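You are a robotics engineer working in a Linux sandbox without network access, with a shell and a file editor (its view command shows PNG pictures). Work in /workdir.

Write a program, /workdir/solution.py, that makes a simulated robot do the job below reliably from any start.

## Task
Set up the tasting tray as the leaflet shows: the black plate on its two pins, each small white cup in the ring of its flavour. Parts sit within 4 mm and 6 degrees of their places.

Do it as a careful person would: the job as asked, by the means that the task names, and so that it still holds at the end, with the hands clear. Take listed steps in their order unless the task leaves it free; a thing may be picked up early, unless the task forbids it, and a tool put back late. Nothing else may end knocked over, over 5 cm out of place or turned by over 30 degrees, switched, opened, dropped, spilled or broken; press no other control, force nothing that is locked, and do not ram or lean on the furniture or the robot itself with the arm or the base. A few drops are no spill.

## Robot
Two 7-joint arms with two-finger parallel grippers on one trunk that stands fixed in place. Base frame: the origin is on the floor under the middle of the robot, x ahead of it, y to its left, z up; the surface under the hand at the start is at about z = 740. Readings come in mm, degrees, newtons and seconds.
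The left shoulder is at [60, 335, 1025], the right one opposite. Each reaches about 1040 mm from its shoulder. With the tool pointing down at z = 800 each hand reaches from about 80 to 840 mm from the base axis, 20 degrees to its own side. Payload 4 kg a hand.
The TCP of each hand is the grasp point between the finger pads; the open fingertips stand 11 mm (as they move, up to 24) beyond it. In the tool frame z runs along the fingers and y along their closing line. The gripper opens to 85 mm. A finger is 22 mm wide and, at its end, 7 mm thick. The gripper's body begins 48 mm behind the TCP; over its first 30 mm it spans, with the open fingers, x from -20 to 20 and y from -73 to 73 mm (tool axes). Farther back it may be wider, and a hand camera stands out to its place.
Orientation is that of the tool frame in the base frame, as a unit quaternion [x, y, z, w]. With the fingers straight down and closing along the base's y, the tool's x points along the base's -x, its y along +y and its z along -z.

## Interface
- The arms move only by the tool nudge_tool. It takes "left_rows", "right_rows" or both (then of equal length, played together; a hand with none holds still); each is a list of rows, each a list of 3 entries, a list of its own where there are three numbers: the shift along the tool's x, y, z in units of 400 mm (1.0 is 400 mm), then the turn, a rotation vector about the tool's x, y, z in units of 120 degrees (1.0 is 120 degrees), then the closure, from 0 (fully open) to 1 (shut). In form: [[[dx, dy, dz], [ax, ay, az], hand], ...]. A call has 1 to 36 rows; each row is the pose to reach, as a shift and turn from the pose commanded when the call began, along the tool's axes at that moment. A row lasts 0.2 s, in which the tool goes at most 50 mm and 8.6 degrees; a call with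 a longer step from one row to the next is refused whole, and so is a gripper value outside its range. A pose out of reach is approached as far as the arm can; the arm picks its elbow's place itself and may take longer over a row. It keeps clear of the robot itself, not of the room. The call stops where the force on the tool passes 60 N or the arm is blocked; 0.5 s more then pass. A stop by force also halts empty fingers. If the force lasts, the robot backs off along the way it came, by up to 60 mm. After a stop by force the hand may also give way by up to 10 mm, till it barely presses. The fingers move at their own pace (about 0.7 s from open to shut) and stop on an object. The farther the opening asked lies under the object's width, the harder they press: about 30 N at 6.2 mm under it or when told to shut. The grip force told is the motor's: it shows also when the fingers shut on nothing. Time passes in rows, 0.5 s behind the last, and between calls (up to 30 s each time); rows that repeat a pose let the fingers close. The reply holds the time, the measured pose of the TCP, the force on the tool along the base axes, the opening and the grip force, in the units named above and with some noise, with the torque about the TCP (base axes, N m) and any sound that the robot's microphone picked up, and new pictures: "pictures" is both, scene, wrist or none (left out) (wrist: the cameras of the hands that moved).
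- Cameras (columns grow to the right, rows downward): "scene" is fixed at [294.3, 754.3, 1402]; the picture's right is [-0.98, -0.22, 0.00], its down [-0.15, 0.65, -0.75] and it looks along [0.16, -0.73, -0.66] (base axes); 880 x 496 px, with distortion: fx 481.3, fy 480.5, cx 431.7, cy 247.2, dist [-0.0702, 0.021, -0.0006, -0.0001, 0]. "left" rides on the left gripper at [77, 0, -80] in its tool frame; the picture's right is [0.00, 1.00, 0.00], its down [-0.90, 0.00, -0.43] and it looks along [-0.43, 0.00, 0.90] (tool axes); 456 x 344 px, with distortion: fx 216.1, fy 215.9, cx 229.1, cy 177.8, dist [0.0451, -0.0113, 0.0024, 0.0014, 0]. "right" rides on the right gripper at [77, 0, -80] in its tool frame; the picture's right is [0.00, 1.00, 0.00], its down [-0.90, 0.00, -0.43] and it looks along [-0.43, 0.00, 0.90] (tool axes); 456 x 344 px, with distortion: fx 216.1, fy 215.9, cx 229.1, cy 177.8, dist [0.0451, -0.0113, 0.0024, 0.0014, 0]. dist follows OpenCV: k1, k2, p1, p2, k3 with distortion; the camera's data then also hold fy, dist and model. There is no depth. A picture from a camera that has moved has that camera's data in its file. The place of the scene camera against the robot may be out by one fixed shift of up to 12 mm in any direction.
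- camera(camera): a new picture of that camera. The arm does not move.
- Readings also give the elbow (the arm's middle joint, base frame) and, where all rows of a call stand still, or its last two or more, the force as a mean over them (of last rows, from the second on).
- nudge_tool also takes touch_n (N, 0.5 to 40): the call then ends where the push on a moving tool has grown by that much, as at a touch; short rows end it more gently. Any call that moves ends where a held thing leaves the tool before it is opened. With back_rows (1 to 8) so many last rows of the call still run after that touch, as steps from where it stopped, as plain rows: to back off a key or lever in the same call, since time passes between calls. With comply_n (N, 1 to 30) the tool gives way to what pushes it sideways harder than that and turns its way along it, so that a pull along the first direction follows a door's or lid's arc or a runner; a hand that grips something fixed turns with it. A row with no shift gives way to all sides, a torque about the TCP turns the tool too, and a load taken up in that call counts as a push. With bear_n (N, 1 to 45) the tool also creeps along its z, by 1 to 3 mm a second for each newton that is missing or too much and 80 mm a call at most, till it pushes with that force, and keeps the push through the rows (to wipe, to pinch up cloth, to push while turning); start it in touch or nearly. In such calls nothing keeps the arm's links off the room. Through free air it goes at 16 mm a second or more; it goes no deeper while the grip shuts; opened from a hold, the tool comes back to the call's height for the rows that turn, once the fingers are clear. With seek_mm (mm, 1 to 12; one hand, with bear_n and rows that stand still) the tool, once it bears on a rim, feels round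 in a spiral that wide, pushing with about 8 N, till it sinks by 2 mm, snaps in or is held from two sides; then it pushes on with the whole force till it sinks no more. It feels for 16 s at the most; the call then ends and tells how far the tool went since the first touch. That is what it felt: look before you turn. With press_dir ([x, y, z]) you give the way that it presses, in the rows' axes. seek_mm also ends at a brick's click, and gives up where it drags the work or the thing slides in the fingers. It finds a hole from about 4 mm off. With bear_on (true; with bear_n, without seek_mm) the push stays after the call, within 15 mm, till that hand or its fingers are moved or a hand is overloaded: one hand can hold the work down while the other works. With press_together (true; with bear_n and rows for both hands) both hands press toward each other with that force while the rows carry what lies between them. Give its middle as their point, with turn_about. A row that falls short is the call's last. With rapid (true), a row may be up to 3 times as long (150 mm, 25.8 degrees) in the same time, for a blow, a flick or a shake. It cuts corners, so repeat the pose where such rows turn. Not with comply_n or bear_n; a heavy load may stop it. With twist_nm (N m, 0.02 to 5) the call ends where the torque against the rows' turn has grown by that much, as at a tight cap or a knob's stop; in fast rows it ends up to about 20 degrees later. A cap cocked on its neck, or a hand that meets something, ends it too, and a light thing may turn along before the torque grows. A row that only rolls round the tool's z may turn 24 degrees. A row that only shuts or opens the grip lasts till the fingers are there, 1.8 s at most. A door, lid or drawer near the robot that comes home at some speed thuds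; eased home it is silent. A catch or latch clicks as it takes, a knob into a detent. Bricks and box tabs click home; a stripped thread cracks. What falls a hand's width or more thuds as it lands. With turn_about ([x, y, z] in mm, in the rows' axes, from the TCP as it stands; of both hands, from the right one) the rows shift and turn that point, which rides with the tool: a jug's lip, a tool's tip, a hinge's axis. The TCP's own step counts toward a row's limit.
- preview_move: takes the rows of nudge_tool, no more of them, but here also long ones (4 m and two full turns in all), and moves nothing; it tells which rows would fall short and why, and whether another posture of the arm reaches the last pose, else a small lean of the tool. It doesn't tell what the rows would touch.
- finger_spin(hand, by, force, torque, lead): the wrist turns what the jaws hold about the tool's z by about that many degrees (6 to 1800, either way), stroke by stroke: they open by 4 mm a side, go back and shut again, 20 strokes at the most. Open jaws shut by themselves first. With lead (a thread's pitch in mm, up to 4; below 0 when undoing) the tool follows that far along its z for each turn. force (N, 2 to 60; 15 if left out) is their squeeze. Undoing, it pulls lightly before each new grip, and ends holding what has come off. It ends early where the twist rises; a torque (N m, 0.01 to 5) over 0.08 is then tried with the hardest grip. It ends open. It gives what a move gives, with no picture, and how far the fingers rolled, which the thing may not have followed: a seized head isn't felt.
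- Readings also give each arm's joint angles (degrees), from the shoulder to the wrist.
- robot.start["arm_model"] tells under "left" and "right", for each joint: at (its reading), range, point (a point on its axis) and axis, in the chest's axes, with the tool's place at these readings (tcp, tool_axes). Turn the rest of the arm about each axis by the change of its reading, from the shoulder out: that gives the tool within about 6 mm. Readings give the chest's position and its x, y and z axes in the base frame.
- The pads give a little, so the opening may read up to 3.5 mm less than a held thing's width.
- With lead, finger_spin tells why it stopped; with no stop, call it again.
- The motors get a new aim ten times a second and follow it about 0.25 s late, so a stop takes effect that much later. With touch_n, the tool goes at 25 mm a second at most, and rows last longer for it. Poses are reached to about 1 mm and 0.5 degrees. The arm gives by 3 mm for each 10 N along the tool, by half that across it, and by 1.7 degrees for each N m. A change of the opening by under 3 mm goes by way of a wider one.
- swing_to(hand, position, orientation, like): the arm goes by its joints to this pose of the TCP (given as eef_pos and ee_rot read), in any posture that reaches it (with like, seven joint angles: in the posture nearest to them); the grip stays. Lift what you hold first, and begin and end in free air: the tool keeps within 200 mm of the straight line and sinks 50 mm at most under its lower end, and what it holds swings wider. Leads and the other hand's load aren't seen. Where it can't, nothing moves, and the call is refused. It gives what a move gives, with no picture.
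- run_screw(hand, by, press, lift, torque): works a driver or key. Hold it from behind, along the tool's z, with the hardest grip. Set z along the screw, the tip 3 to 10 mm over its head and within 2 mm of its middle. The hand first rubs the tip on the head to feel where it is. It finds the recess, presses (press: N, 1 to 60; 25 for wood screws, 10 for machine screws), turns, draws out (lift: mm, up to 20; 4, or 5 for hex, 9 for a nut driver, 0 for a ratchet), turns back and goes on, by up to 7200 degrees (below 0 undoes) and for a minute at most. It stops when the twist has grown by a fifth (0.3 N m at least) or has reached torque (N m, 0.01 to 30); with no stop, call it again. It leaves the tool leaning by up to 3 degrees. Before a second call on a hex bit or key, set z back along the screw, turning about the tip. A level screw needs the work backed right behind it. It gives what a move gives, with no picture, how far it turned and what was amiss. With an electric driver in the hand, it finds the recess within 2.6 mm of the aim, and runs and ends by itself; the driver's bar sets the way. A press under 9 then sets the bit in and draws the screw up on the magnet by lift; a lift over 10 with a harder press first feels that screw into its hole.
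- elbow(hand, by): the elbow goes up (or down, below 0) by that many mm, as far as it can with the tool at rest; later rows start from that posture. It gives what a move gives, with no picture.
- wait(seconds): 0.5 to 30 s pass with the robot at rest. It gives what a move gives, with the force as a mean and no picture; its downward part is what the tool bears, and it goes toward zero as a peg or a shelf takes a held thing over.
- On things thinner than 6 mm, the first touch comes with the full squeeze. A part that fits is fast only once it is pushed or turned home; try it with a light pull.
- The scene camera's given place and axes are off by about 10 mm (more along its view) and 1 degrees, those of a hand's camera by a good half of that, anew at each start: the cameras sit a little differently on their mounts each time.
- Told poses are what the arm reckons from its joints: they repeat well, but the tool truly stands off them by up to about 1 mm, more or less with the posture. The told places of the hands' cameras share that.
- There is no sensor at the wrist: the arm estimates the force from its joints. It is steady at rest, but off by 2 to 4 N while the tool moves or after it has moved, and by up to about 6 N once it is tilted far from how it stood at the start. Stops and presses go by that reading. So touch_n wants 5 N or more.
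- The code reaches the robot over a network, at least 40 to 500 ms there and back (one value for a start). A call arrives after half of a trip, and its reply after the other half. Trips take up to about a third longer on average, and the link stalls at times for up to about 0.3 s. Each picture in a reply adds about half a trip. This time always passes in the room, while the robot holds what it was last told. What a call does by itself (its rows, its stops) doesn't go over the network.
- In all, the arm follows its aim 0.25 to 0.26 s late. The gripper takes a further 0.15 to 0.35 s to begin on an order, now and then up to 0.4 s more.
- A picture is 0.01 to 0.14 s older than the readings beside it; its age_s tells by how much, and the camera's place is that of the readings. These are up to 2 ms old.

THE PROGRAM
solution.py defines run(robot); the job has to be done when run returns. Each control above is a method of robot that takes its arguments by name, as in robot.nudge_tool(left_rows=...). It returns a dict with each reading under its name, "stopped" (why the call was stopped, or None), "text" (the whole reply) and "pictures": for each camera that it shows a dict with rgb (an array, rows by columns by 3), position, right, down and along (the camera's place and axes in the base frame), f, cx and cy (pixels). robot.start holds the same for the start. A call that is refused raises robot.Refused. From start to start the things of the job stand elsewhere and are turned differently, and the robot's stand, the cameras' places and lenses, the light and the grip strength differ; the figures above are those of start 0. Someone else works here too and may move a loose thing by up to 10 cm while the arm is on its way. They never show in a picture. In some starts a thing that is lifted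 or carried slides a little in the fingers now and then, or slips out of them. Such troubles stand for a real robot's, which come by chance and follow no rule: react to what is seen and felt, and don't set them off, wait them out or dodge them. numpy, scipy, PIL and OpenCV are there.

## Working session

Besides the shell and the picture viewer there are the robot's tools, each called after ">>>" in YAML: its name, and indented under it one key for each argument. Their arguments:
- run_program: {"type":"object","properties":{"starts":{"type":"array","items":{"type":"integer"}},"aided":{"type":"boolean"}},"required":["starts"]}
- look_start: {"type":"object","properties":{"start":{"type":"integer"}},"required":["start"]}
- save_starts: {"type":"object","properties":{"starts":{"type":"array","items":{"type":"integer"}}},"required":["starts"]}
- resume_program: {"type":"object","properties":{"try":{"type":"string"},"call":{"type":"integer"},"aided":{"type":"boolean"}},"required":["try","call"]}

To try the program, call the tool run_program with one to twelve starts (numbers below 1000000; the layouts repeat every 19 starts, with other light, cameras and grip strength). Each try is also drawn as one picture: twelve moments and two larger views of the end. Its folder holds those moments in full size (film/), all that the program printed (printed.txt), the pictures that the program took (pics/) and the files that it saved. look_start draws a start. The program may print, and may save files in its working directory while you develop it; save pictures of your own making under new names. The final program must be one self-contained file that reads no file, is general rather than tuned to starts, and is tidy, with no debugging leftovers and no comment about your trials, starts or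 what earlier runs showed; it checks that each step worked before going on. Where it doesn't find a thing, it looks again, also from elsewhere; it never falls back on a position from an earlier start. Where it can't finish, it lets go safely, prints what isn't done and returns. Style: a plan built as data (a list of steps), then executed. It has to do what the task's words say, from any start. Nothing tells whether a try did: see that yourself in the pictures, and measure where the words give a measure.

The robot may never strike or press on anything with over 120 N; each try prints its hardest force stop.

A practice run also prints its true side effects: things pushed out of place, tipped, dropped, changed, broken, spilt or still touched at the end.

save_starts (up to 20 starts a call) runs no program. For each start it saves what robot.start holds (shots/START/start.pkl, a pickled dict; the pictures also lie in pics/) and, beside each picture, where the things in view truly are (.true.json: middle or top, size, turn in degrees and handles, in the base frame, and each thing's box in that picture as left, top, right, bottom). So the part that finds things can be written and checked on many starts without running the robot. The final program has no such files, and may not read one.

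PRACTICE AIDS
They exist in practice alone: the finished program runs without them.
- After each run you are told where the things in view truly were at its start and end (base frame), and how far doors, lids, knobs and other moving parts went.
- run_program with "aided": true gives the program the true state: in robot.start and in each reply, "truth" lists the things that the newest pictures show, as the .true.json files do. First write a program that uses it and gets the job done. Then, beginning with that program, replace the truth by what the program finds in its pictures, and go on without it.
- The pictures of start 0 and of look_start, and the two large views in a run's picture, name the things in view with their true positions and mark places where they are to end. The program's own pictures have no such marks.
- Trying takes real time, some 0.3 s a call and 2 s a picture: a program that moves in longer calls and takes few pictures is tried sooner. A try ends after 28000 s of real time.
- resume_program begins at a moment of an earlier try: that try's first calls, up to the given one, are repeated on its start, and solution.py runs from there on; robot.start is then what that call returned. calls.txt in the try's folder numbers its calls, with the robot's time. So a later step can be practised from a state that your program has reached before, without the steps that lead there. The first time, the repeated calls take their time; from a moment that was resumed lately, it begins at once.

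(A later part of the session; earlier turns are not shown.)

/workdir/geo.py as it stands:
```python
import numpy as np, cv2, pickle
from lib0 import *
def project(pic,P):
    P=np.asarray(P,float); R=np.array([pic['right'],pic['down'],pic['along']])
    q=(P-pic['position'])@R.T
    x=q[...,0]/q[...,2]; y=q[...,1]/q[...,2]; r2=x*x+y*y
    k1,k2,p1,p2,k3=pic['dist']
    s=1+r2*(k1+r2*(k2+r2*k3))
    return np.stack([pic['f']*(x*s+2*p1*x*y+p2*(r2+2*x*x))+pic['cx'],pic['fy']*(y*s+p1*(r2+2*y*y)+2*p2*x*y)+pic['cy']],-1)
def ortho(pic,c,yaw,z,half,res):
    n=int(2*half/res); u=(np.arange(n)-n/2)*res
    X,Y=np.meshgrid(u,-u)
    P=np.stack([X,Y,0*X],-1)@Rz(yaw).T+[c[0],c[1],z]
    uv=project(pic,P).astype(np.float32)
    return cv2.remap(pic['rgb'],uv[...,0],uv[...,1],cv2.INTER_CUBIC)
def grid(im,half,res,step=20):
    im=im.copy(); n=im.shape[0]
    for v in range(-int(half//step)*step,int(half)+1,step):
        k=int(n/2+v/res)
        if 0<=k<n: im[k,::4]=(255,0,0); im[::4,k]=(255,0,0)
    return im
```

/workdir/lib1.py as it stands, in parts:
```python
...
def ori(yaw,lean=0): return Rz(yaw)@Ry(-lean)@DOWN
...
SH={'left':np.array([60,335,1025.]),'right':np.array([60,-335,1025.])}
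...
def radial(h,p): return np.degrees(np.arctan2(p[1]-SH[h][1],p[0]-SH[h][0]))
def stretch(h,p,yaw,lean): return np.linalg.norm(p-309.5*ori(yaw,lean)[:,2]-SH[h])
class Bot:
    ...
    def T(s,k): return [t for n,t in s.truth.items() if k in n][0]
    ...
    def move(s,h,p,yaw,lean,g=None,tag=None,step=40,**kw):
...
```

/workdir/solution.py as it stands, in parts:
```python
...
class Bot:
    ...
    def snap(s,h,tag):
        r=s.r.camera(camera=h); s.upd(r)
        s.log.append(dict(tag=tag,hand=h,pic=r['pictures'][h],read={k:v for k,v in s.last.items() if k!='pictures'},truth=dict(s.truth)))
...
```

```bash
cd /workdir; cat lib1.py > solution.py; cat >> solution.py <<'E'
OUT=[]
def print(*a): OUT.append(' '.join(map(str,a)))
PARK={'left':[500,520,1050],'right':[500,-450,1050]}
def run(robot):
    b=Bot(robot)
    try: go(b,robot)
    finally: open('out.txt','w').write('\n'.join(OUT))
def go(b,robot):
    for h in SH:
        b.last=robot.swing_to(hand=h,position=PARK[h],orientation=list(Rot.from_matrix(ori(180,-12)).as_quat()),like=[0,20,0,85,0,65,0])
    def G(ops,n=0,mv=0,**kw):
        t=b.last['time']
        b.g[h]=1-ops[-1]/85.3
        r=[robot.nudge_tool(**{h+'_rows':[[[0,0,mv*(i+1)/len(ops)/400],[0,0,0],1-o/85.3] for i,o in enumerate(ops)]},**kw)]
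        r+=[robot.wait(seconds=.5) for i in range(n)]; b.last=r[-1]
        return '>'.join('%.1f/%.0f'%(k[h+'_opening'],k[h+'_grasp_force']) for k in r)+'(%.1f)'%(r[0]['time']-t)+('L' if r[0]['stopped'] else '')
    def at(k,z):
        p=np.array(b.T(k)['centre'][:2]+[z]); yaw=radial(h,p)+180; lean=-15 if stretch(h,p,yaw,0)>450 else 0
        b.move(h,p+[0,0,130],yaw,lean,g=0)
        b.move(h,p+[0,0,60],yaw,lean,g=.1,tag='cuphover')
        p[:2]=b.T(k)['centre'][:2]; b.move(h,p+[0,0,60],yaw,lean,g=.1)
        b.move(h,p,yaw,lean,step=20)
        return p,yaw,lean
    h='right'; print('G shut',G([0]))
    p,yaw,lean=at('straw',790.)
    V={'A53':lambda:(G([66]),G([53],1)),'B51':lambda:(G([66]),G([51],1)),'Cmv52':lambda:(G([66],0,-1.5),G([52],1,1.5)),
       'D55-51':lambda:(G([66]),G([55.2]),G([51],1)),'Efar52':lambda:(G([85]),G([52],1)),'Fnear52':lambda:(G([66]),G([58]),G([52],1))}
    for k,f in V.items(): print('G',k,*[f()[-1] for i in range(6)])
    G([80]); b.move(h,p+[0,0,130],yaw,lean); b.move(h,PARK[h],180,-12)
    h='left'; p,yaw,lean=at('plate',776.)
    for o in (23,22,21,19): print('G knob',o,*[(G([36]),G([o],1))[-1] for i in range(6)])
    G([60])
E
```

```text
(no output)
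```

>>> run_program:
  starts: [18,13]
  aided: true

```text
start 18: the program ran to its end; ended at 266 s after 209 calls; force stops 0; side effects: none; picture: runs/008_start18/film.png
truly, at the start (base frame, mm): wooden tasting board middle [590.0, 144.0, 767.0], turned -10.0 degrees; black ring plate middle [719.0, 443.0, 761.0], turned 32.0 degrees; small white chocolate cup middle [491.0, -33.0, 779.0], turned -64.0 degrees; small white strawberry cup middle [607.0, -209.0, 780.0], turned -170.0 degrees; small white green tea cup middle [728.0, -154.0, 781.0], turned -17.0 degrees; small white mango cup middle [643.0, -66.0, 782.0], turned -79.0 degrees
truly, at the end (base frame, mm): wooden tasting board middle [590.0, 144.0, 767.0], turned -10.0 degrees; black ring plate middle [719.0, 443.0, 761.0], turned 32.0 degrees; small white chocolate cup middle [491.0, -33.0, 779.0], turned -64.0 degrees; small white strawberry cup middle [611.0, -208.0, 780.0], turned -171.0 degrees; small white green tea cup middle [728.0, -154.0, 781.0], turned -17.0 degrees; small white mango cup middle [643.0, -66.0, 782.0], turned -79.0 degrees

start 13: the program ran to its end; ended at 277 s after 209 calls; force stops 0; side effects: taste strawberry broken; picture: runs/008_start13/film.png
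truly, at the start (base frame, mm): wooden tasting board middle [414.0, 58.0, 767.0], turned 175.0 degrees; black ring plate middle [445.0, 334.0, 761.0], turned -177.0 degrees; small white chocolate cup middle [407.0, -128.0, 779.0], turned 52.0 degrees; small white strawberry cup middle [583.0, -118.0, 780.0], turned -154.0 degrees; small white green tea cup middle [678.0, -44.0, 781.0], turned 36.0 degrees; small white mango cup middle [404.0, -264.0, 782.0], turned -138.0 degrees; leaflet middle [864.0, 116.0, 873.0], turned -90.0 degrees
truly, at the end (base frame, mm): wooden tasting board middle [414.0, 58.0, 767.0], turned 175.0 degrees; black ring plate middle [445.0, 335.0, 761.0], turned -177.0 degrees; small white chocolate cup middle [407.0, -128.0, 779.0], turned 52.0 degrees; small white strawberry cup middle [584.0, -119.0, 780.0], turned -153.0 degrees; small white green tea cup middle [678.0, -44.0, 781.0], turned 36.0 degrees; small white mango cup middle [404.0, -264.0, 782.0], turned -138.0 degrees; black draw lever middle [554.0, -810.0, 812.0], turned -90.0 degrees
```

```bash
cd /workdir; grep -h ^G runs/008*/out.txt
```

```text
G shut 0.0/21(1.8)
G A53 53.5/14>53.5/2(2.0) 53.2/0>53.2/0(2.3)L 53.2/0>53.2/0(1.2) 53.2/0>53.2/0(1.2) 53.2/0>53.2/0(1.3) 53.2/0>53.2/0(1.2)
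G B51 49.6/19>51.1/0(1.2) 51.1/0>51.1/0(1.3) 51.1/0>51.1/0(1.2) 51.6/0>51.6/1(1.2) 51.6/0>51.6/0(1.3) 51.6/0>51.6/0(1.2)
G Cmv52 52.4/0>52.4/0(1.3) 52.4/0>52.4/0(1.3) 52.4/0>52.4/0(1.3) 52.4/0>52.4/0(1.3) 52.4/0>52.4/0(1.4) 52.4/0>52.4/0(1.3)
G D55-51 51.6/0>51.6/0(1.4) 58.8/2>51.1/1(1.9) 65.2/1>51.1/1(1.4) 58.0/2>51.1/0(1.4) 51.1/0>51.1/1(1.5) 51.1/1>51.1/0(1.2)
G Efar52 52.4/0>52.4/0(1.5) 52.4/0>52.4/0(1.4) 52.4/0>52.4/0(1.4) 52.4/0>52.4/0(1.4) 52.4/0>52.4/0(1.4) 52.4/0>52.4/0(1.7)
G Fnear52 52.4/0>52.4/0(1.8) 52.4/0>52.4/0(1.1) 52.0/0>52.0/0(1.1) 52.0/0>52.0/0(1.0) 51.6/0>51.6/0(1.2) 51.6/0>51.6/0(1.7)
G knob 23 23.6/1>23.6/1(1.4) 23.6/2>23.6/2(1.3) 23.6/3>23.6/3(1.2) 23.6/2>23.6/2(1.2) 23.6/3>23.6/3(1.3) 23.6/2>23.6/3(1.2)
G knob 22 23.6/5>23.6/5(1.2) 23.6/11>23.6/5(1.2) 23.6/5>23.6/5(2.0) 23.6/5>23.6/5(2.0) 23.6/6>23.6/6(1.9) 23.6/5>23.6/5(1.9)
G knob 21 23.6/8>23.6/8(1.2) 23.6/8>23.6/8(1.2) 23.6/9>23.6/7(1.2) 23.6/8>23.6/8(1.3) 23.6/8>23.6/8(1.2) 23.6/8>23.6/7(1.2)
G knob 19 23.6/13>23.6/13(1.2) 23.6/13>23.6/13(1.4) 23.6/13>23.6/13(1.2) 23.6/13>23.6/13(1.9) 23.6/13>23.6/13(1.2) 23.6/13>23.6/13(1.5)
G shut 0.0/20(1.8)
G A53 52.8/16>54.1/3(1.2) 53.6/1>53.6/2(1.2) 50.4/17>56.4/0(1.2) 53.6/2>53.6/1(1.2) 49.9/15>55.6/0(1.3) 53.3/1>53.3/2(1.2)
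G B51 52.5/2>52.0/3(2.4)L 52.0/3>52.0/2(1.1) 52.0/2>52.0/2(1.1) 52.0/2>52.0/2(1.1) 52.0/3>52.0/3(1.1) 52.0/2>52.0/2(1.1)
G Cmv52 52.5/2>52.5/2(1.3) 49.1/17>54.3/0(1.3) 49.1/16>54.3/0(1.3) 49.1/16>63.7/0(1.3) 52.5/1>52.5/1(1.3) 49.1/15>52.5/1(1.4)
G D55-51 48.9/18>53.3/1(1.7) 64.7/0>52.0/2(1.7) 48.9/17>52.0/2(1.3) 50.7/13>52.0/6(1.4) 52.8/3>54.1/1(2.5)L 51.5/4>54.1/0(1.2)
G Efar52 52.8/1>52.8/0(1.3) 52.5/1>52.5/1(1.3) 52.5/0>52.5/0(1.3) 52.8/1>52.8/0(2.2)L 52.0/2>52.5/1(1.4) 52.5/1>52.5/1(1.4)
G Fnear52 52.5/1>52.8/2(2.4)L 52.8/0>52.8/1(1.7) 52.5/1>52.5/1(1.9) 52.8/1>52.8/1(0.9) 52.8/2>52.5/1(1.7) 52.5/0>52.8/1(1.1)
G knob 23 23.7/1>23.7/0(1.2) 23.7/3>23.7/3(1.2) 23.7/3>23.7/2(1.2) 23.7/2>23.7/2(1.2) 23.7/2>23.7/2(1.2) 23.7/3>23.7/3(1.2)
G knob 22 23.7/4>23.7/5(1.2) 23.7/5>23.7/6(1.2) 23.7/5>23.7/5(1.1) 23.7/5>23.7/5(1.2) 23.7/4>23.7/5(1.3) 23.7/4>23.7/5(1.2)
G knob 21 23.7/10>23.7/10(1.2) 23.7/10>23.7/10(1.4) 23.7/10>23.7/10(1.4) 23.7/10>23.7/10(1.4) 23.7/10>23.7/10(1.2) 23.7/10>23.7/10(1.1)
G knob 19 23.7/17>23.7/17(1.4) 23.7/18>23.7/17(1.1) 23.7/15>23.7/15(1.9) 23.7/17>23.7/17(1.2) 23.7/17>23.7/17(1.4) 23.7/17>23.7/17(1.4)
```

```bash
cd /workdir; python3 - <<'E'
s=open('solution.py').read()
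i=s.index("    h='right'; print('G shut'")
s=s[:i]+'''    h='right'; print('G shut',G([0]))
    for k,o in (('choc',51.5),('straw',50),('green',49),('mango',48)):
        p,yaw,lean=at(k,790.)
        G([66]); b.snap(h,'before')
        print('G',k,o,*[(G([o],i==0),G([66]))[0] for i in range(5)])
        b.snap(h,'after')
        G([80]); b.move(h,p+[0,0,130],yaw,lean)
    b.move(h,PARK[h],180,-12)
    pickle.dump(b.log,open('log.pkl','wb'))
    h='left'; print('K shut',G([0])); p,yaw,lean=at('plate',776.)
    print('K',*[str(o)+':'+(G([36]),G([o]))[-1] for o in (22.9,22.7,22.5,22.3,22.1,21.9,21.7,21.5,21.2,20.9,20.6,19,0)])
    G([60])
'''
open('solution.py','w').write(s)
E
```

```text
(no output)
```

>>> run_program:
  starts: [1,10,13,18]
  aided: true

```text
start 1: the program ran to its end; ended at 187 s after 121 calls; force stops 0; side effects: taste strawberry broken; taste green tea broken; picture: runs/009_start1/film.png
truly, at the start (base frame, mm): wooden tasting board middle [684.0, 129.0, 767.0], turned -115.0 degrees; black ring plate middle [610.0, 473.0, 761.0], turned -8.0 degrees; small white chocolate cup middle [481.0, 116.0, 779.0], turned -93.0 degrees; small white strawberry cup middle [724.0, -246.0, 780.0], turned -29.0 degrees; small white green tea cup middle [623.0, -296.0, 781.0], turned -169.0 degrees; small white mango cup middle [788.0, -119.0, 782.0], turned -151.0 degrees
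truly, at the end (base frame, mm): wooden tasting board middle [684.0, 129.0, 767.0], turned -115.0 degrees; black ring plate middle [610.0, 473.0, 761.0], turned -8.0 degrees; small white chocolate cup middle [482.0, 116.0, 779.0], turned -94.0 degrees; small white strawberry cup middle [724.0, -246.0, 780.0], turned -29.0 degrees; small white green tea cup middle [599.0, -375.0, 781.0], turned -172.0 degrees; small white mango cup middle [789.0, -119.0, 782.0], turned -152.0 degrees

start 10: the program ran to its end; ended at 175 s after 121 calls; force stops 0; side effects: none; picture: runs/009_start10/film.png
truly, at the start (base frame, mm): wooden tasting board middle [610.0, 114.0, 767.0], turned -100.0 degrees; black ring plate middle [483.0, 392.0, 761.0], turned -138.0 degrees; small white chocolate cup middle [514.0, -99.0, 779.0], turned 71.0 degrees; small white strawberry cup middle [439.0, -202.0, 780.0], turned -135.0 degrees; small white green tea cup middle [692.0, -381.0, 781.0], turned -33.0 degrees; small white mango cup middle [650.0, -239.0, 782.0], turned -105.0 degrees; leaflet middle [907.0, 54.0, 873.0], turned -92.0 degrees
truly, at the end (base frame, mm): wooden tasting board middle [610.0, 114.0, 767.0], turned -100.0 degrees; black ring plate middle [483.0, 393.0, 761.0], turned -138.0 degrees; small white chocolate cup middle [514.0, -99.0, 779.0], turned 72.0 degrees; small white strawberry cup middle [440.0, -202.0, 780.0], turned -134.0 degrees; small white green tea cup middle [693.0, -381.0, 781.0], turned -32.0 degrees; small white mango cup middle [650.0, -239.0, 782.0], turned -107.0 degrees

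start 13: the program ran to its end; ended at 171 s after 121 calls; force stops 0; side effects: none; picture: runs/009_start13/film.png
truly, at the start (base frame, mm): wooden tasting board middle [414.0, 58.0, 767.0], turned 175.0 degrees; black ring plate middle [445.0, 334.0, 761.0], turned -177.0 degrees; small white chocolate cup middle [407.0, -128.0, 779.0], turned 52.0 degrees; small white strawberry cup middle [583.0, -118.0, 780.0], turned -154.0 degrees; small white green tea cup middle [678.0, -44.0, 781.0], turned 36.0 degrees; small white mango cup middle [404.0, -264.0, 782.0], turned -138.0 degrees; leaflet middle [864.0, 116.0, 873.0], turned -90.0 degrees
truly, at the end (base frame, mm): wooden tasting board middle [414.0, 58.0, 767.0], turned 175.0 degrees; black ring plate middle [445.0, 334.0, 761.0], turned -177.0 degrees; small white chocolate cup middle [407.0, -128.0, 779.0], turned 52.0 degrees; small white strawberry cup middle [584.0, -119.0, 780.0], turned -153.0 degrees; small white green tea cup middle [678.0, -44.0, 781.0], turned 35.0 degrees; small white mango cup middle [404.0, -264.0, 782.0], turned -139.0 degrees; black draw lever middle [554.0, -810.0, 812.0], turned -90.0 degrees

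start 18: the program ran to its end; ended at 163 s after 121 calls; force stops 0; side effects: none; picture: runs/009_start18/film.png
truly, at the start (base frame, mm): wooden tasting board middle [590.0, 144.0, 767.0], turned -10.0 degrees; black ring plate middle [719.0, 443.0, 761.0], turned 32.0 degrees; small white chocolate cup middle [491.0, -33.0, 779.0], turned -64.0 degrees; small white strawberry cup middle [607.0, -209.0, 780.0], turned -170.0 degrees; small white green tea cup middle [728.0, -154.0, 781.0], turned -17.0 degrees; small white mango cup middle [643.0, -66.0, 782.0], turned -79.0 degrees
truly, at the end (base frame, mm): wooden tasting board middle [590.0, 144.0, 767.0], turned -10.0 degrees; black ring plate middle [719.0, 443.0, 761.0], turned 32.0 degrees; small white chocolate cup middle [491.0, -33.0, 779.0], turned -64.0 degrees; small white strawberry cup middle [608.0, -208.0, 780.0], turned -170.0 degrees; small white green tea cup middle [729.0, -154.0, 781.0], turned -17.0 degrees; small white mango cup middle [644.0, -65.0, 782.0], turned -78.0 degrees
```

```bash
cd /workdir; python3 rimw.py 009; grep -h ^K runs/009*/out.txt
```

```text
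runs/009_start1 G shut 0.0/28(1.7)
   choc 51.5 54.1/8>54.1/8(2.3) 54.1/9(1.3) 54.1/9(1.4) 54.1/10(1.3) 54.1/9(1.3) dent 1.2
   straw 50 51.5/6>51.5/7(2.4) 50.7/17(1.5) 49.9/0(1.3) 49.9/0(1.3) 49.9/0(1.3) dent 5.8
   green 49 51.5/10>51.5/10(2.7) 51.2/7(2.2) 49.7/26(1.5) 49.7/0(1.5) 49.7/0(1.3) dent 5.9
   mango 48 49.9/10>49.9/11(2.6) 50.4/9(2.1) 50.4/9(2.0) 50.4/9(1.9) 49.9/10(1.9) dent 1.9
runs/009_start10 G shut 0.0/28(2.1)
   choc 51.5 54.9/11>54.9/11(1.8) 54.2/11(1.3) 54.2/10(1.5) 54.2/11(1.5) 54.2/11(1.4) dent -0.1
   straw 50 52.4/7>52.4/7(1.6) 52.4/7(1.6) 52.4/8(1.5) 52.1/7(1.3) 52.1/7(1.3) dent 0.5
   green 49 52.4/10>52.4/10(1.7) 52.4/11(1.4) 52.1/11(1.3) 52.1/11(1.5) 52.1/11(1.5) dent 0.4
   mango 48 52.1/11>52.1/11(2.4) 51.5/11(1.7) 51.5/11(1.3) 51.5/10(1.5) 51.5/11(1.6) dent 0.1
runs/009_start13 G shut 0.0/22(2.7)
   choc 51.5 55.2/9>55.2/8(1.4) 55.2/10(1.4) 55.2/10(1.2) 55.2/10(1.9) 55.2/10(1.3) dent -0.3
   straw 50 52.8/7>52.8/8(2.2) 52.8/7(1.9) 52.8/7(2.0) 52.8/7(1.8) 52.8/6(1.7) dent 0.5
   green 49 52.4/10>52.4/9(1.9) 52.4/8(1.2) 52.4/10(2.1) 52.4/8(1.6) 52.0/9(2.3) dent -0.1
   mango 48 51.6/11>52.0/12(2.2) 52.0/9(1.9) 52.0/10(1.8) 52.0/9(1.9) 52.0/10(1.9) dent 0.3
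runs/009_start18 G shut 0.0/20(1.8)
   choc 51.5 54.3/12>54.3/12(1.5) 54.3/12(1.3) 54.3/11(1.4) 54.3/12(1.4) 54.3/11(1.3) dent 0.1
   straw 50 52.0/11>52.5/8(1.4) 52.5/10(1.1) 52.5/9(1.8) 52.5/8(1.9) 52.8/8(1.9) dent 0.1
   green 49 51.2/8>51.2/8(2.2) 51.2/8(1.9) 51.2/8(1.8) 51.2/7(2.1) 51.2/8(1.8) dent 1.8
   mango 48 51.2/9>51.2/10(2.0) 51.2/10(2.2) 50.7/9(1.9) 50.7/10(1.9) 50.4/10(1.4) dent 1.8
K shut 0.0/25(1.8)
K 22.9:23.7/4(1.3) 22.7:23.7/4(1.3) 22.5:23.7/7(2.0) 22.3:23.7/10(1.5) 22.1:23.7/9(1.6) 21.9:23.7/10(1.7) 21.7:23.7/10(1.4) 21.5:23.7/10(1.5) 21.2:23.7/13(1.5) 20.9:23.7/13(1.8) 20.6:23.7/17(1.9) 19:23.7/21(2.0) 0:23.7/35(1.6)
K shut 0.0/30(2.6)
K 22.9:23.6/1(1.3) 22.7:23.6/4(1.8) 22.5:23.6/4(1.3) 22.3:23.6/4(1.1) 22.1:23.6/3(1.3) 21.9:23.6/4(1.3) 21.7:23.2/7(1.3) 21.5:23.2/7(1.4) 21.2:23.2/7(1.3) 20.9:23.2/7(1.4) 20.6:23.2/7(1.5) 19:23.2/15(1.8) 0:23.2/37(1.3)
K shut 0.0/20(1.6)
K 22.9:23.6/2(1.2) 22.7:23.6/2(1.0) 22.5:23.6/2(1.2) 22.3:23.6/5(1.9) 22.1:23.6/6(1.9) 21.9:23.6/5(1.2) 21.7:23.6/5(1.3) 21.5:23.6/5(1.4) 21.2:23.6/5(1.5) 20.9:23.6/8(1.2) 20.6:23.6/8(1.3) 19:23.6/12(1.4) 0:23.6/27(1.4)
K shut 0.0/15(2.0)
K 22.9:23.7/3(1.2) 22.7:23.7/2(1.0) 22.5:23.7/5(2.0) 22.3:23.7/7(1.4) 22.1:23.7/8(1.4) 21.9:23.7/5(1.1) 21.7:23.7/7(1.1) 21.5:23.7/8(1.2) 21.2:23.7/10(1.3) 20.9:23.7/10(1.6) 20.6:23.7/12(1.8) 19:23.7/17(1.4) 0:23.7/26(1.2)
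```

```bash
cd /workdir && ls && cat lib1.py && cat geo.py && cat mont.py
```

```text
geo.py
lib0.py
lib1.py
mont.py
pics
rimw.py
runs
shots
solution.py
start0
t.py
tbl.py
import numpy as np, pickle
from scipy.spatial.transform import Rotation as Rot
DOWN=np.diag([-1.,1,-1])
def Rz(a): return Rot.from_euler('z',a,degrees=True).as_matrix()
def Ry(a): return Rot.from_euler('y',a,degrees=True).as_matrix()
def ori(yaw,lean=0): return Rz(yaw)@Ry(-lean)@DOWN
def wrap(a): return (a+180)%360-180
CAM=np.array([77.,0,-80])
SH={'left':np.array([60,335,1025.]),'right':np.array([60,-335,1025.])}
SG={'left':1,'right':-1}
def radial(h,p): return np.degrees(np.arctan2(p[1]-SH[h][1],p[0]-SH[h][0]))
def stretch(h,p,yaw,lean): return np.linalg.norm(p-309.5*ori(yaw,lean)[:,2]-SH[h])
class Bot:
    def __init__(s,robot):
        s.r=robot; s.last=robot.start; s.g={'left':0,'right':0}; s.log=[]; s.truth={}; s.upd(robot.start)
    def upd(s,r):
        for t in r.get('truth',[]):
            o=s.truth.get(t['name'])
            if o and np.linalg.norm(np.array(o['centre'])-t['centre'])>3: print('   MOVED',t['name'],o['centre'],t['centre'],o['yaw'],t['yaw'],t['tilt'])
            s.truth[t['name']]=t
    def T(s,k): return [t for n,t in s.truth.items() if k in n][0]
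    def pose(s,h): return np.array(s.last[h+'_eef_pos']),Rot.from_quat(s.last[h+'_ee_rot']).as_matrix()
    def angles(s,h):
        p,R=s.pose(h); yaw=np.degrees(np.arctan2(-R[0,1],R[1,1])); z=Rz(-yaw)@R[:,2]
        g=radial(h,p)+180-SG[h]*s.last[h+'_joint angles'][6]
        return g+wrap(yaw-g),np.degrees(np.arctan2(z[0],-z[2]))
    def move(s,h,p,yaw,lean,g=None,tag=None,step=40,**kw):
        p=np.array(p,float)
        if g is not None: s.g[h]=g
        p0,R0=s.pose(h); y0,l0=s.angles(h)
        n=int(max(1,np.ceil(np.linalg.norm(p-p0)/step),np.ceil(np.hypot(yaw-y0,lean-l0)/7.5)))
        way=[(p0+(p-p0)*k/n,ori(y0+(yaw-y0)*k/n,l0+(lean-l0)*k/n)) for k in list(range(1,n+1))+[n]]
        for i in range(0,len(way),22):
            p0,R0=s.pose(h)
            rows=[[list(R0.T@(q-p0)/400),list(Rot.from_matrix(R0.T@R).as_rotvec(degrees=True)/120),s.g[h]] for q,R in way[i:i+22]]
            s.last=s.r.nudge_tool(**{h+'_rows':rows},**kw); s.upd(s.last)
            ex=[l for l in s.last['text'].split('\n') if 'reach' in l or 'sound' in l or 'heard' in l]
            if ex or s.last['stopped']: break
        print(tag,h,np.round(p,1),round(yaw),round(lean),'err',np.round(s.pose(h)[0]-p,1),s.last['stopped'],ex,s.last[h+'_joint angles'],s.last[h+'_wrist_force'],s.last[h+'_opening'],s.last[h+'_grasp_force'],s.last['time'])
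        if tag: s.snap(h,tag)
        return s.last
    def snap(s,h,tag):
        r=s.r.camera(camera=h); s.upd(r)
        s.log.append(dict(tag=tag,hand=h,pic=r['pictures'][h],read={k:v for k,v in s.last.items() if k!='pictures'},truth=dict(s.truth)))
    def grip(s,h,op,tag=None):
        s.g[h]=float(np.clip(1-op/85.3,0,1))
        s.last=s.r.nudge_tool(**{h+'_rows':[[[0,0,0],[0,0,0],s.g[h]]]*2}); s.upd(s.last)
        print('grip',op,s.last['stopped'],s.last[h+'_wrist_force'],s.last[h+'_opening'],s.last[h+'_grasp_force'],s.last['time'])
        if tag: s.snap(h,tag)
    def look(s,h,target,dist,rho,lean,tag):
        target=np.array(target,float); yaw=radial(h,target)+rho
        R=ori(yaw,lean); al=R@np.array([-np.sin(.23),0,np.cos(.23)])
        p=target-dist*al-R@CAM
        while stretch(h,p,yaw,lean)>715: p-=Rz(radial(h,p))[:,0]*5
        return s.move(h,p,yaw,lean,tag=tag)
import numpy as np, cv2, pickle
from lib0 import *
def project(pic,P):
    P=np.asarray(P,float); R=np.array([pic['right'],pic['down'],pic['along']])
    q=(P-pic['position'])@R.T
    x=q[...,0]/q[...,2]; y=q[...,1]/q[...,2]; r2=x*x+y*y
    k1,k2,p1,p2,k3=pic['dist']
    s=1+r2*(k1+r2*(k2+r2*k3))
    return np.stack([pic['f']*(x*s+2*p1*x*y+p2*(r2+2*x*x))+pic['cx'],pic['fy']*(y*s+p1*(r2+2*y*y)+2*p2*x*y)+pic['cy']],-1)
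def ortho(pic,c,yaw,z,half,res):
    n=int(2*half/res); u=(np.arange(n)-n/2)*res
    X,Y=np.meshgrid(u,-u)
    P=np.stack([X,Y,0*X],-1)@Rz(yaw).T+[c[0],c[1],z]
    uv=project(pic,P).astype(np.float32)
    return cv2.remap(pic['rgb'],uv[...,0],uv[...,1],cv2.INTER_CUBIC)
def grid(im,half,res,step=20):
    im=im.copy(); n=im.shape[0]
    for v in range(-int(half//step)*step,int(half)+1,step):
        k=int(n/2+v/res)
        if 0<=k<n: im[k,::4]=(255,0,0); im[::4,k]=(255,0,0)
    return im
import sys
from PIL import Image
def mont(files,out,cols=3,scale=1.5,rot=False):
    ims=[f if isinstance(f,Image.Image) else Image.open(f) for f in files]
    w,h=[int(v*scale) for v in ims[0].size]
    W=Image.new('RGB',(w*cols,h*((len(ims)+cols-1)//cols)))
    for i,m in enumerate(ims):
        if rot: m=m.rotate(180)
        W.paste(m.resize((w,h),Image.LANCZOS),(w*(i%cols),h*(i//cols)))
    W.save(out)
if __name__=='__main__':
    mont(sys.argv[5:],sys.argv[1],int(sys.argv[2]),float(sys.argv[3]),int(sys.argv[4]))
```

```bash
cd /workdir && cat solution.py && ls runs && cat rimw.py
```

```text
import numpy as np, pickle
from scipy.spatial.transform import Rotation as Rot
DOWN=np.diag([-1.,1,-1])
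def Rz(a): return Rot.from_euler('z',a,degrees=True).as_matrix()
def Ry(a): return Rot.from_euler('y',a,degrees=True).as_matrix()
def ori(yaw,lean=0): return Rz(yaw)@Ry(-lean)@DOWN
def wrap(a): return (a+180)%360-180
CAM=np.array([77.,0,-80])
SH={'left':np.array([60,335,1025.]),'right':np.array([60,-335,1025.])}
SG={'left':1,'right':-1}
def radial(h,p): return np.degrees(np.arctan2(p[1]-SH[h][1],p[0]-SH[h][0]))
def stretch(h,p,yaw,lean): return np.linalg.norm(p-309.5*ori(yaw,lean)[:,2]-SH[h])
class Bot:
    def __init__(s,robot):
        s.r=robot; s.last=robot.start; s.g={'left':0,'right':0}; s.log=[]; s.truth={}; s.upd(robot.start)
    def upd(s,r):
        for t in r.get('truth',[]):
            o=s.truth.get(t['name'])
            if o and np.linalg.norm(np.array(o['centre'])-t['centre'])>3: print('   MOVED',t['name'],o['centre'],t['centre'],o['yaw'],t['yaw'],t['tilt'])
            s.truth[t['name']]=t
    def T(s,k): return [t for n,t in s.truth.items() if k in n][0]
    def pose(s,h): return np.array(s.last[h+'_eef_pos']),Rot.from_quat(s.last[h+'_ee_rot']).as_matrix()
    def angles(s,h):
        p,R=s.pose(h); yaw=np.degrees(np.arctan2(-R[0,1],R[1,1])); z=Rz(-yaw)@R[:,2]
        g=radial(h,p)+180-SG[h]*s.last[h+'_joint angles'][6]
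        return g+wrap(yaw-g),np.degrees(np.arctan2(z[0],-z[2]))
    def move(s,h,p,yaw,lean,g=None,tag=None,step=40,**kw):
        p=np.array(p,float)
        if g is not None: s.g[h]=g
        p0,R0=s.pose(h); y0,l0=s.angles(h)
        n=int(max(1,np.ceil(np.linalg.norm(p-p0)/step),np.ceil(np.hypot(yaw-y0,lean-l0)/7.5)))
        way=[(p0+(p-p0)*k/n,ori(y0+(yaw-y0)*k/n,l0+(lean-l0)*k/n)) for k in list(range(1,n+1))+[n]]
        for i in range(0,len(way),22):
            p0,R0=s.pose(h)
            rows=[[list(R0.T@(q-p0)/400),list(Rot.from_matrix(R0.T@R).as_rotvec(degrees=True)/120),s.g[h]] for q,R in way[i:i+22]]
            s.last=s.r.nudge_tool(**{h+'_rows':rows},**kw); s.upd(s.last)
            ex=[l for l in s.last['text'].split('\n') if 'reach' in l or 'sound' in l or 'heard' in l]
            if ex or s.last['stopped']: break
        print(tag,h,np.round(p,1),round(yaw),round(lean),'err',np.round(s.pose(h)[0]-p,1),s.last['stopped'],ex,s.last[h+'_joint angles'],s.last[h+'_wrist_force'],s.last[h+'_opening'],s.last[h+'_grasp_force'],s.last['time'])
        if tag: s.snap(h,tag)
        return s.last
    def snap(s,h,tag):
        r=s.r.camera(camera=h); s.upd(r)
        s.log.append(dict(tag=tag,hand=h,pic=r['pictures'][h],read={k:v for k,v in s.last.items() if k!='pictures'},truth=dict(s.truth)))
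    def grip(s,h,op,tag=None):
        s.g[h]=float(np.clip(1-op/85.3,0,1))
        s.last=s.r.nudge_tool(**{h+'_rows':[[[0,0,0],[0,0,0],s.g[h]]]*2}); s.upd(s.last)
        print('grip',op,s.last['stopped'],s.last[h+'_wrist_force'],s.last[h+'_opening'],s.last[h+'_grasp_force'],s.last['time'])
        if tag: s.snap(h,tag)
    def look(s,h,target,dist,rho,lean,tag):
        target=np.array(target,float); yaw=radial(h,target)+rho
        R=ori(yaw,lean); al=R@np.array([-np.sin(.23),0,np.cos(.23)])
        p=target-dist*al-R@CAM
        while stretch(h,p,yaw,lean)>715: p-=Rz(radial(h,p))[:,0]*5
        return s.move(h,p,yaw,lean,tag=tag)
OUT=[]
def print(*a): OUT.append(' '.join(map(str,a)))
PARK={'left':[500,520,1050],'right':[500,-450,1050]}
def run(robot):
    b=Bot(robot)
    try: go(b,robot)
    finally: open('out.txt','w').write('\n'.join(OUT))
def go(b,robot):
    for h in SH:
        b.last=robot.swing_to(hand=h,position=PARK[h],orientation=list(Rot.from_matrix(ori(180,-12)).as_quat()),like=[0,20,0,85,0,65,0])
    def G(ops,n=0,mv=0,**kw):
        t=b.last['time']
        b.g[h]=1-ops[-1]/85.3
        r=[robot.nudge_tool(**{h+'_rows':[[[0,0,mv*(i+1)/len(ops)/400],[0,0,0],1-o/85.3] for i,o in enumerate(ops)]},**kw)]
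        r+=[robot.wait(seconds=.5) for i in range(n)]; b.last=r[-1]
        return '>'.join('%.1f/%.0f'%(k[h+'_opening'],k[h+'_grasp_force']) for k in r)+'(%.1f)'%(r[0]['time']-t)+('L' if r[0]['stopped'] else '')
    def at(k,z):
        p=np.array(b.T(k)['centre'][:2]+[z]); yaw=radial(h,p)+180; lean=-15 if stretch(h,p,yaw,0)>450 else 0
        b.move(h,p+[0,0,130],yaw,lean,g=0)
        b.move(h,p+[0,0,60],yaw,lean,g=.1,tag='cuphover')
        p[:2]=b.T(k)['centre'][:2]; b.move(h,p+[0,0,60],yaw,lean,g=.1)
        b.move(h,p,yaw,lean,step=20)
        return p,yaw,lean
    h='right'; print('G shut',G([0]))
    for k,o in (('choc',51.5),('straw',50),('green',49),('mango',48)):
        p,yaw,lean=at(k,790.)
        G([66]); b.snap(h,'before')
        print('G',k,o,*[(G([o],i==0),G([66]))[0] for i in range(5)])
        b.snap(h,'after')
        G([80]); b.move(h,p+[0,0,130],yaw,lean)
    b.move(h,PARK[h],180,-12)
    pickle.dump(b.log,open('log.pkl','wb'))
    h='left'; print('K shut',G([0])); p,yaw,lean=at('plate',776.)
    print('K',*[str(o)+':'+(G([36]),G([o]))[-1] for o in (22.9,22.7,22.5,22.3,22.1,21.9,21.7,21.5,21.2,20.9,20.6,19,0)])
    G([60])
002_start0
003_start0
004_start0
004_start1
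004_start12
004_start15
005_start1
005_start10
005_start4
006_start15
007_start1
007_start10
007_start13
007_start18
007_start4
007_start6
008_start13
008_start18
009_start1
009_start10
009_start13
009_start18
from geo import *
import sys,glob
from scipy.ndimage import map_coordinates,gaussian_filter1d
def rimshape(l,name):
    pic=l['pic']; t=[v for n,v in l['truth'].items() if name in n][0]; c=np.array(t['centre'][:2],float)
    im=pic['rgb'].astype(float); f=(im[...,2]-im[...,0])/(im.sum(2)+30)
    a=np.radians(np.arange(0,360,5)); d=np.stack([np.cos(a),np.sin(a)],1); r0=28.5
    for span in (9,4,3):
        r=r0+np.arange(-span,span,.1); P=c+d[:,None]*r[None,:,None]; uv=project(pic,np.dstack([P,np.full(P.shape[:2],795.)]))
        pr=gaussian_filter1d(map_coordinates(f,[uv[...,1],uv[...,0]],order=1),3,axis=1)
        bg=np.percentile(pr[:,-1],70); ok=pr[:,-1]>bg-.035
        idx=np.array([np.max(np.nonzero(np.r_[True,p[1:]<p[-1]-.04])[0]) for p in pr]); rr=r[idx]
        A=np.c_[np.ones(72),d,np.cos(2*a),np.sin(2*a)]; w=ok*1.
        for i in range(10):
            x=np.linalg.lstsq(A*w[:,None],rr*w,rcond=None)[0]; w=ok/np.sqrt(1+((A@x-rr)/.3)**2)
        c=c+x[1:3]; r0=x[0]
    R=Rot.from_quat(l['read'][l['hand']+'_ee_rot']).as_matrix(); y=np.arctan2(R[1,1],R[0,1])
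    return 2*(x[0]+x[3]*np.cos(2*y)+x[4]*np.sin(2*y))
for d in sorted(glob.glob(f'runs/{sys.argv[1]}_*')):
    L=pickle.load(open(d+'/log.pkl','rb')); G=[l.strip() for l in open(d+'/out.txt') if l[0]=='G']
    print(d,G[0])
    for g,a,b in zip(G[1:],[l for l in L if l['tag']=='before'],[l for l in L if l['tag']=='after']):
        n=g.split()[1]; print('  ',g[2:],'dent %.1f'%(rimshape(a,n)-rimshape(b,n)))
```

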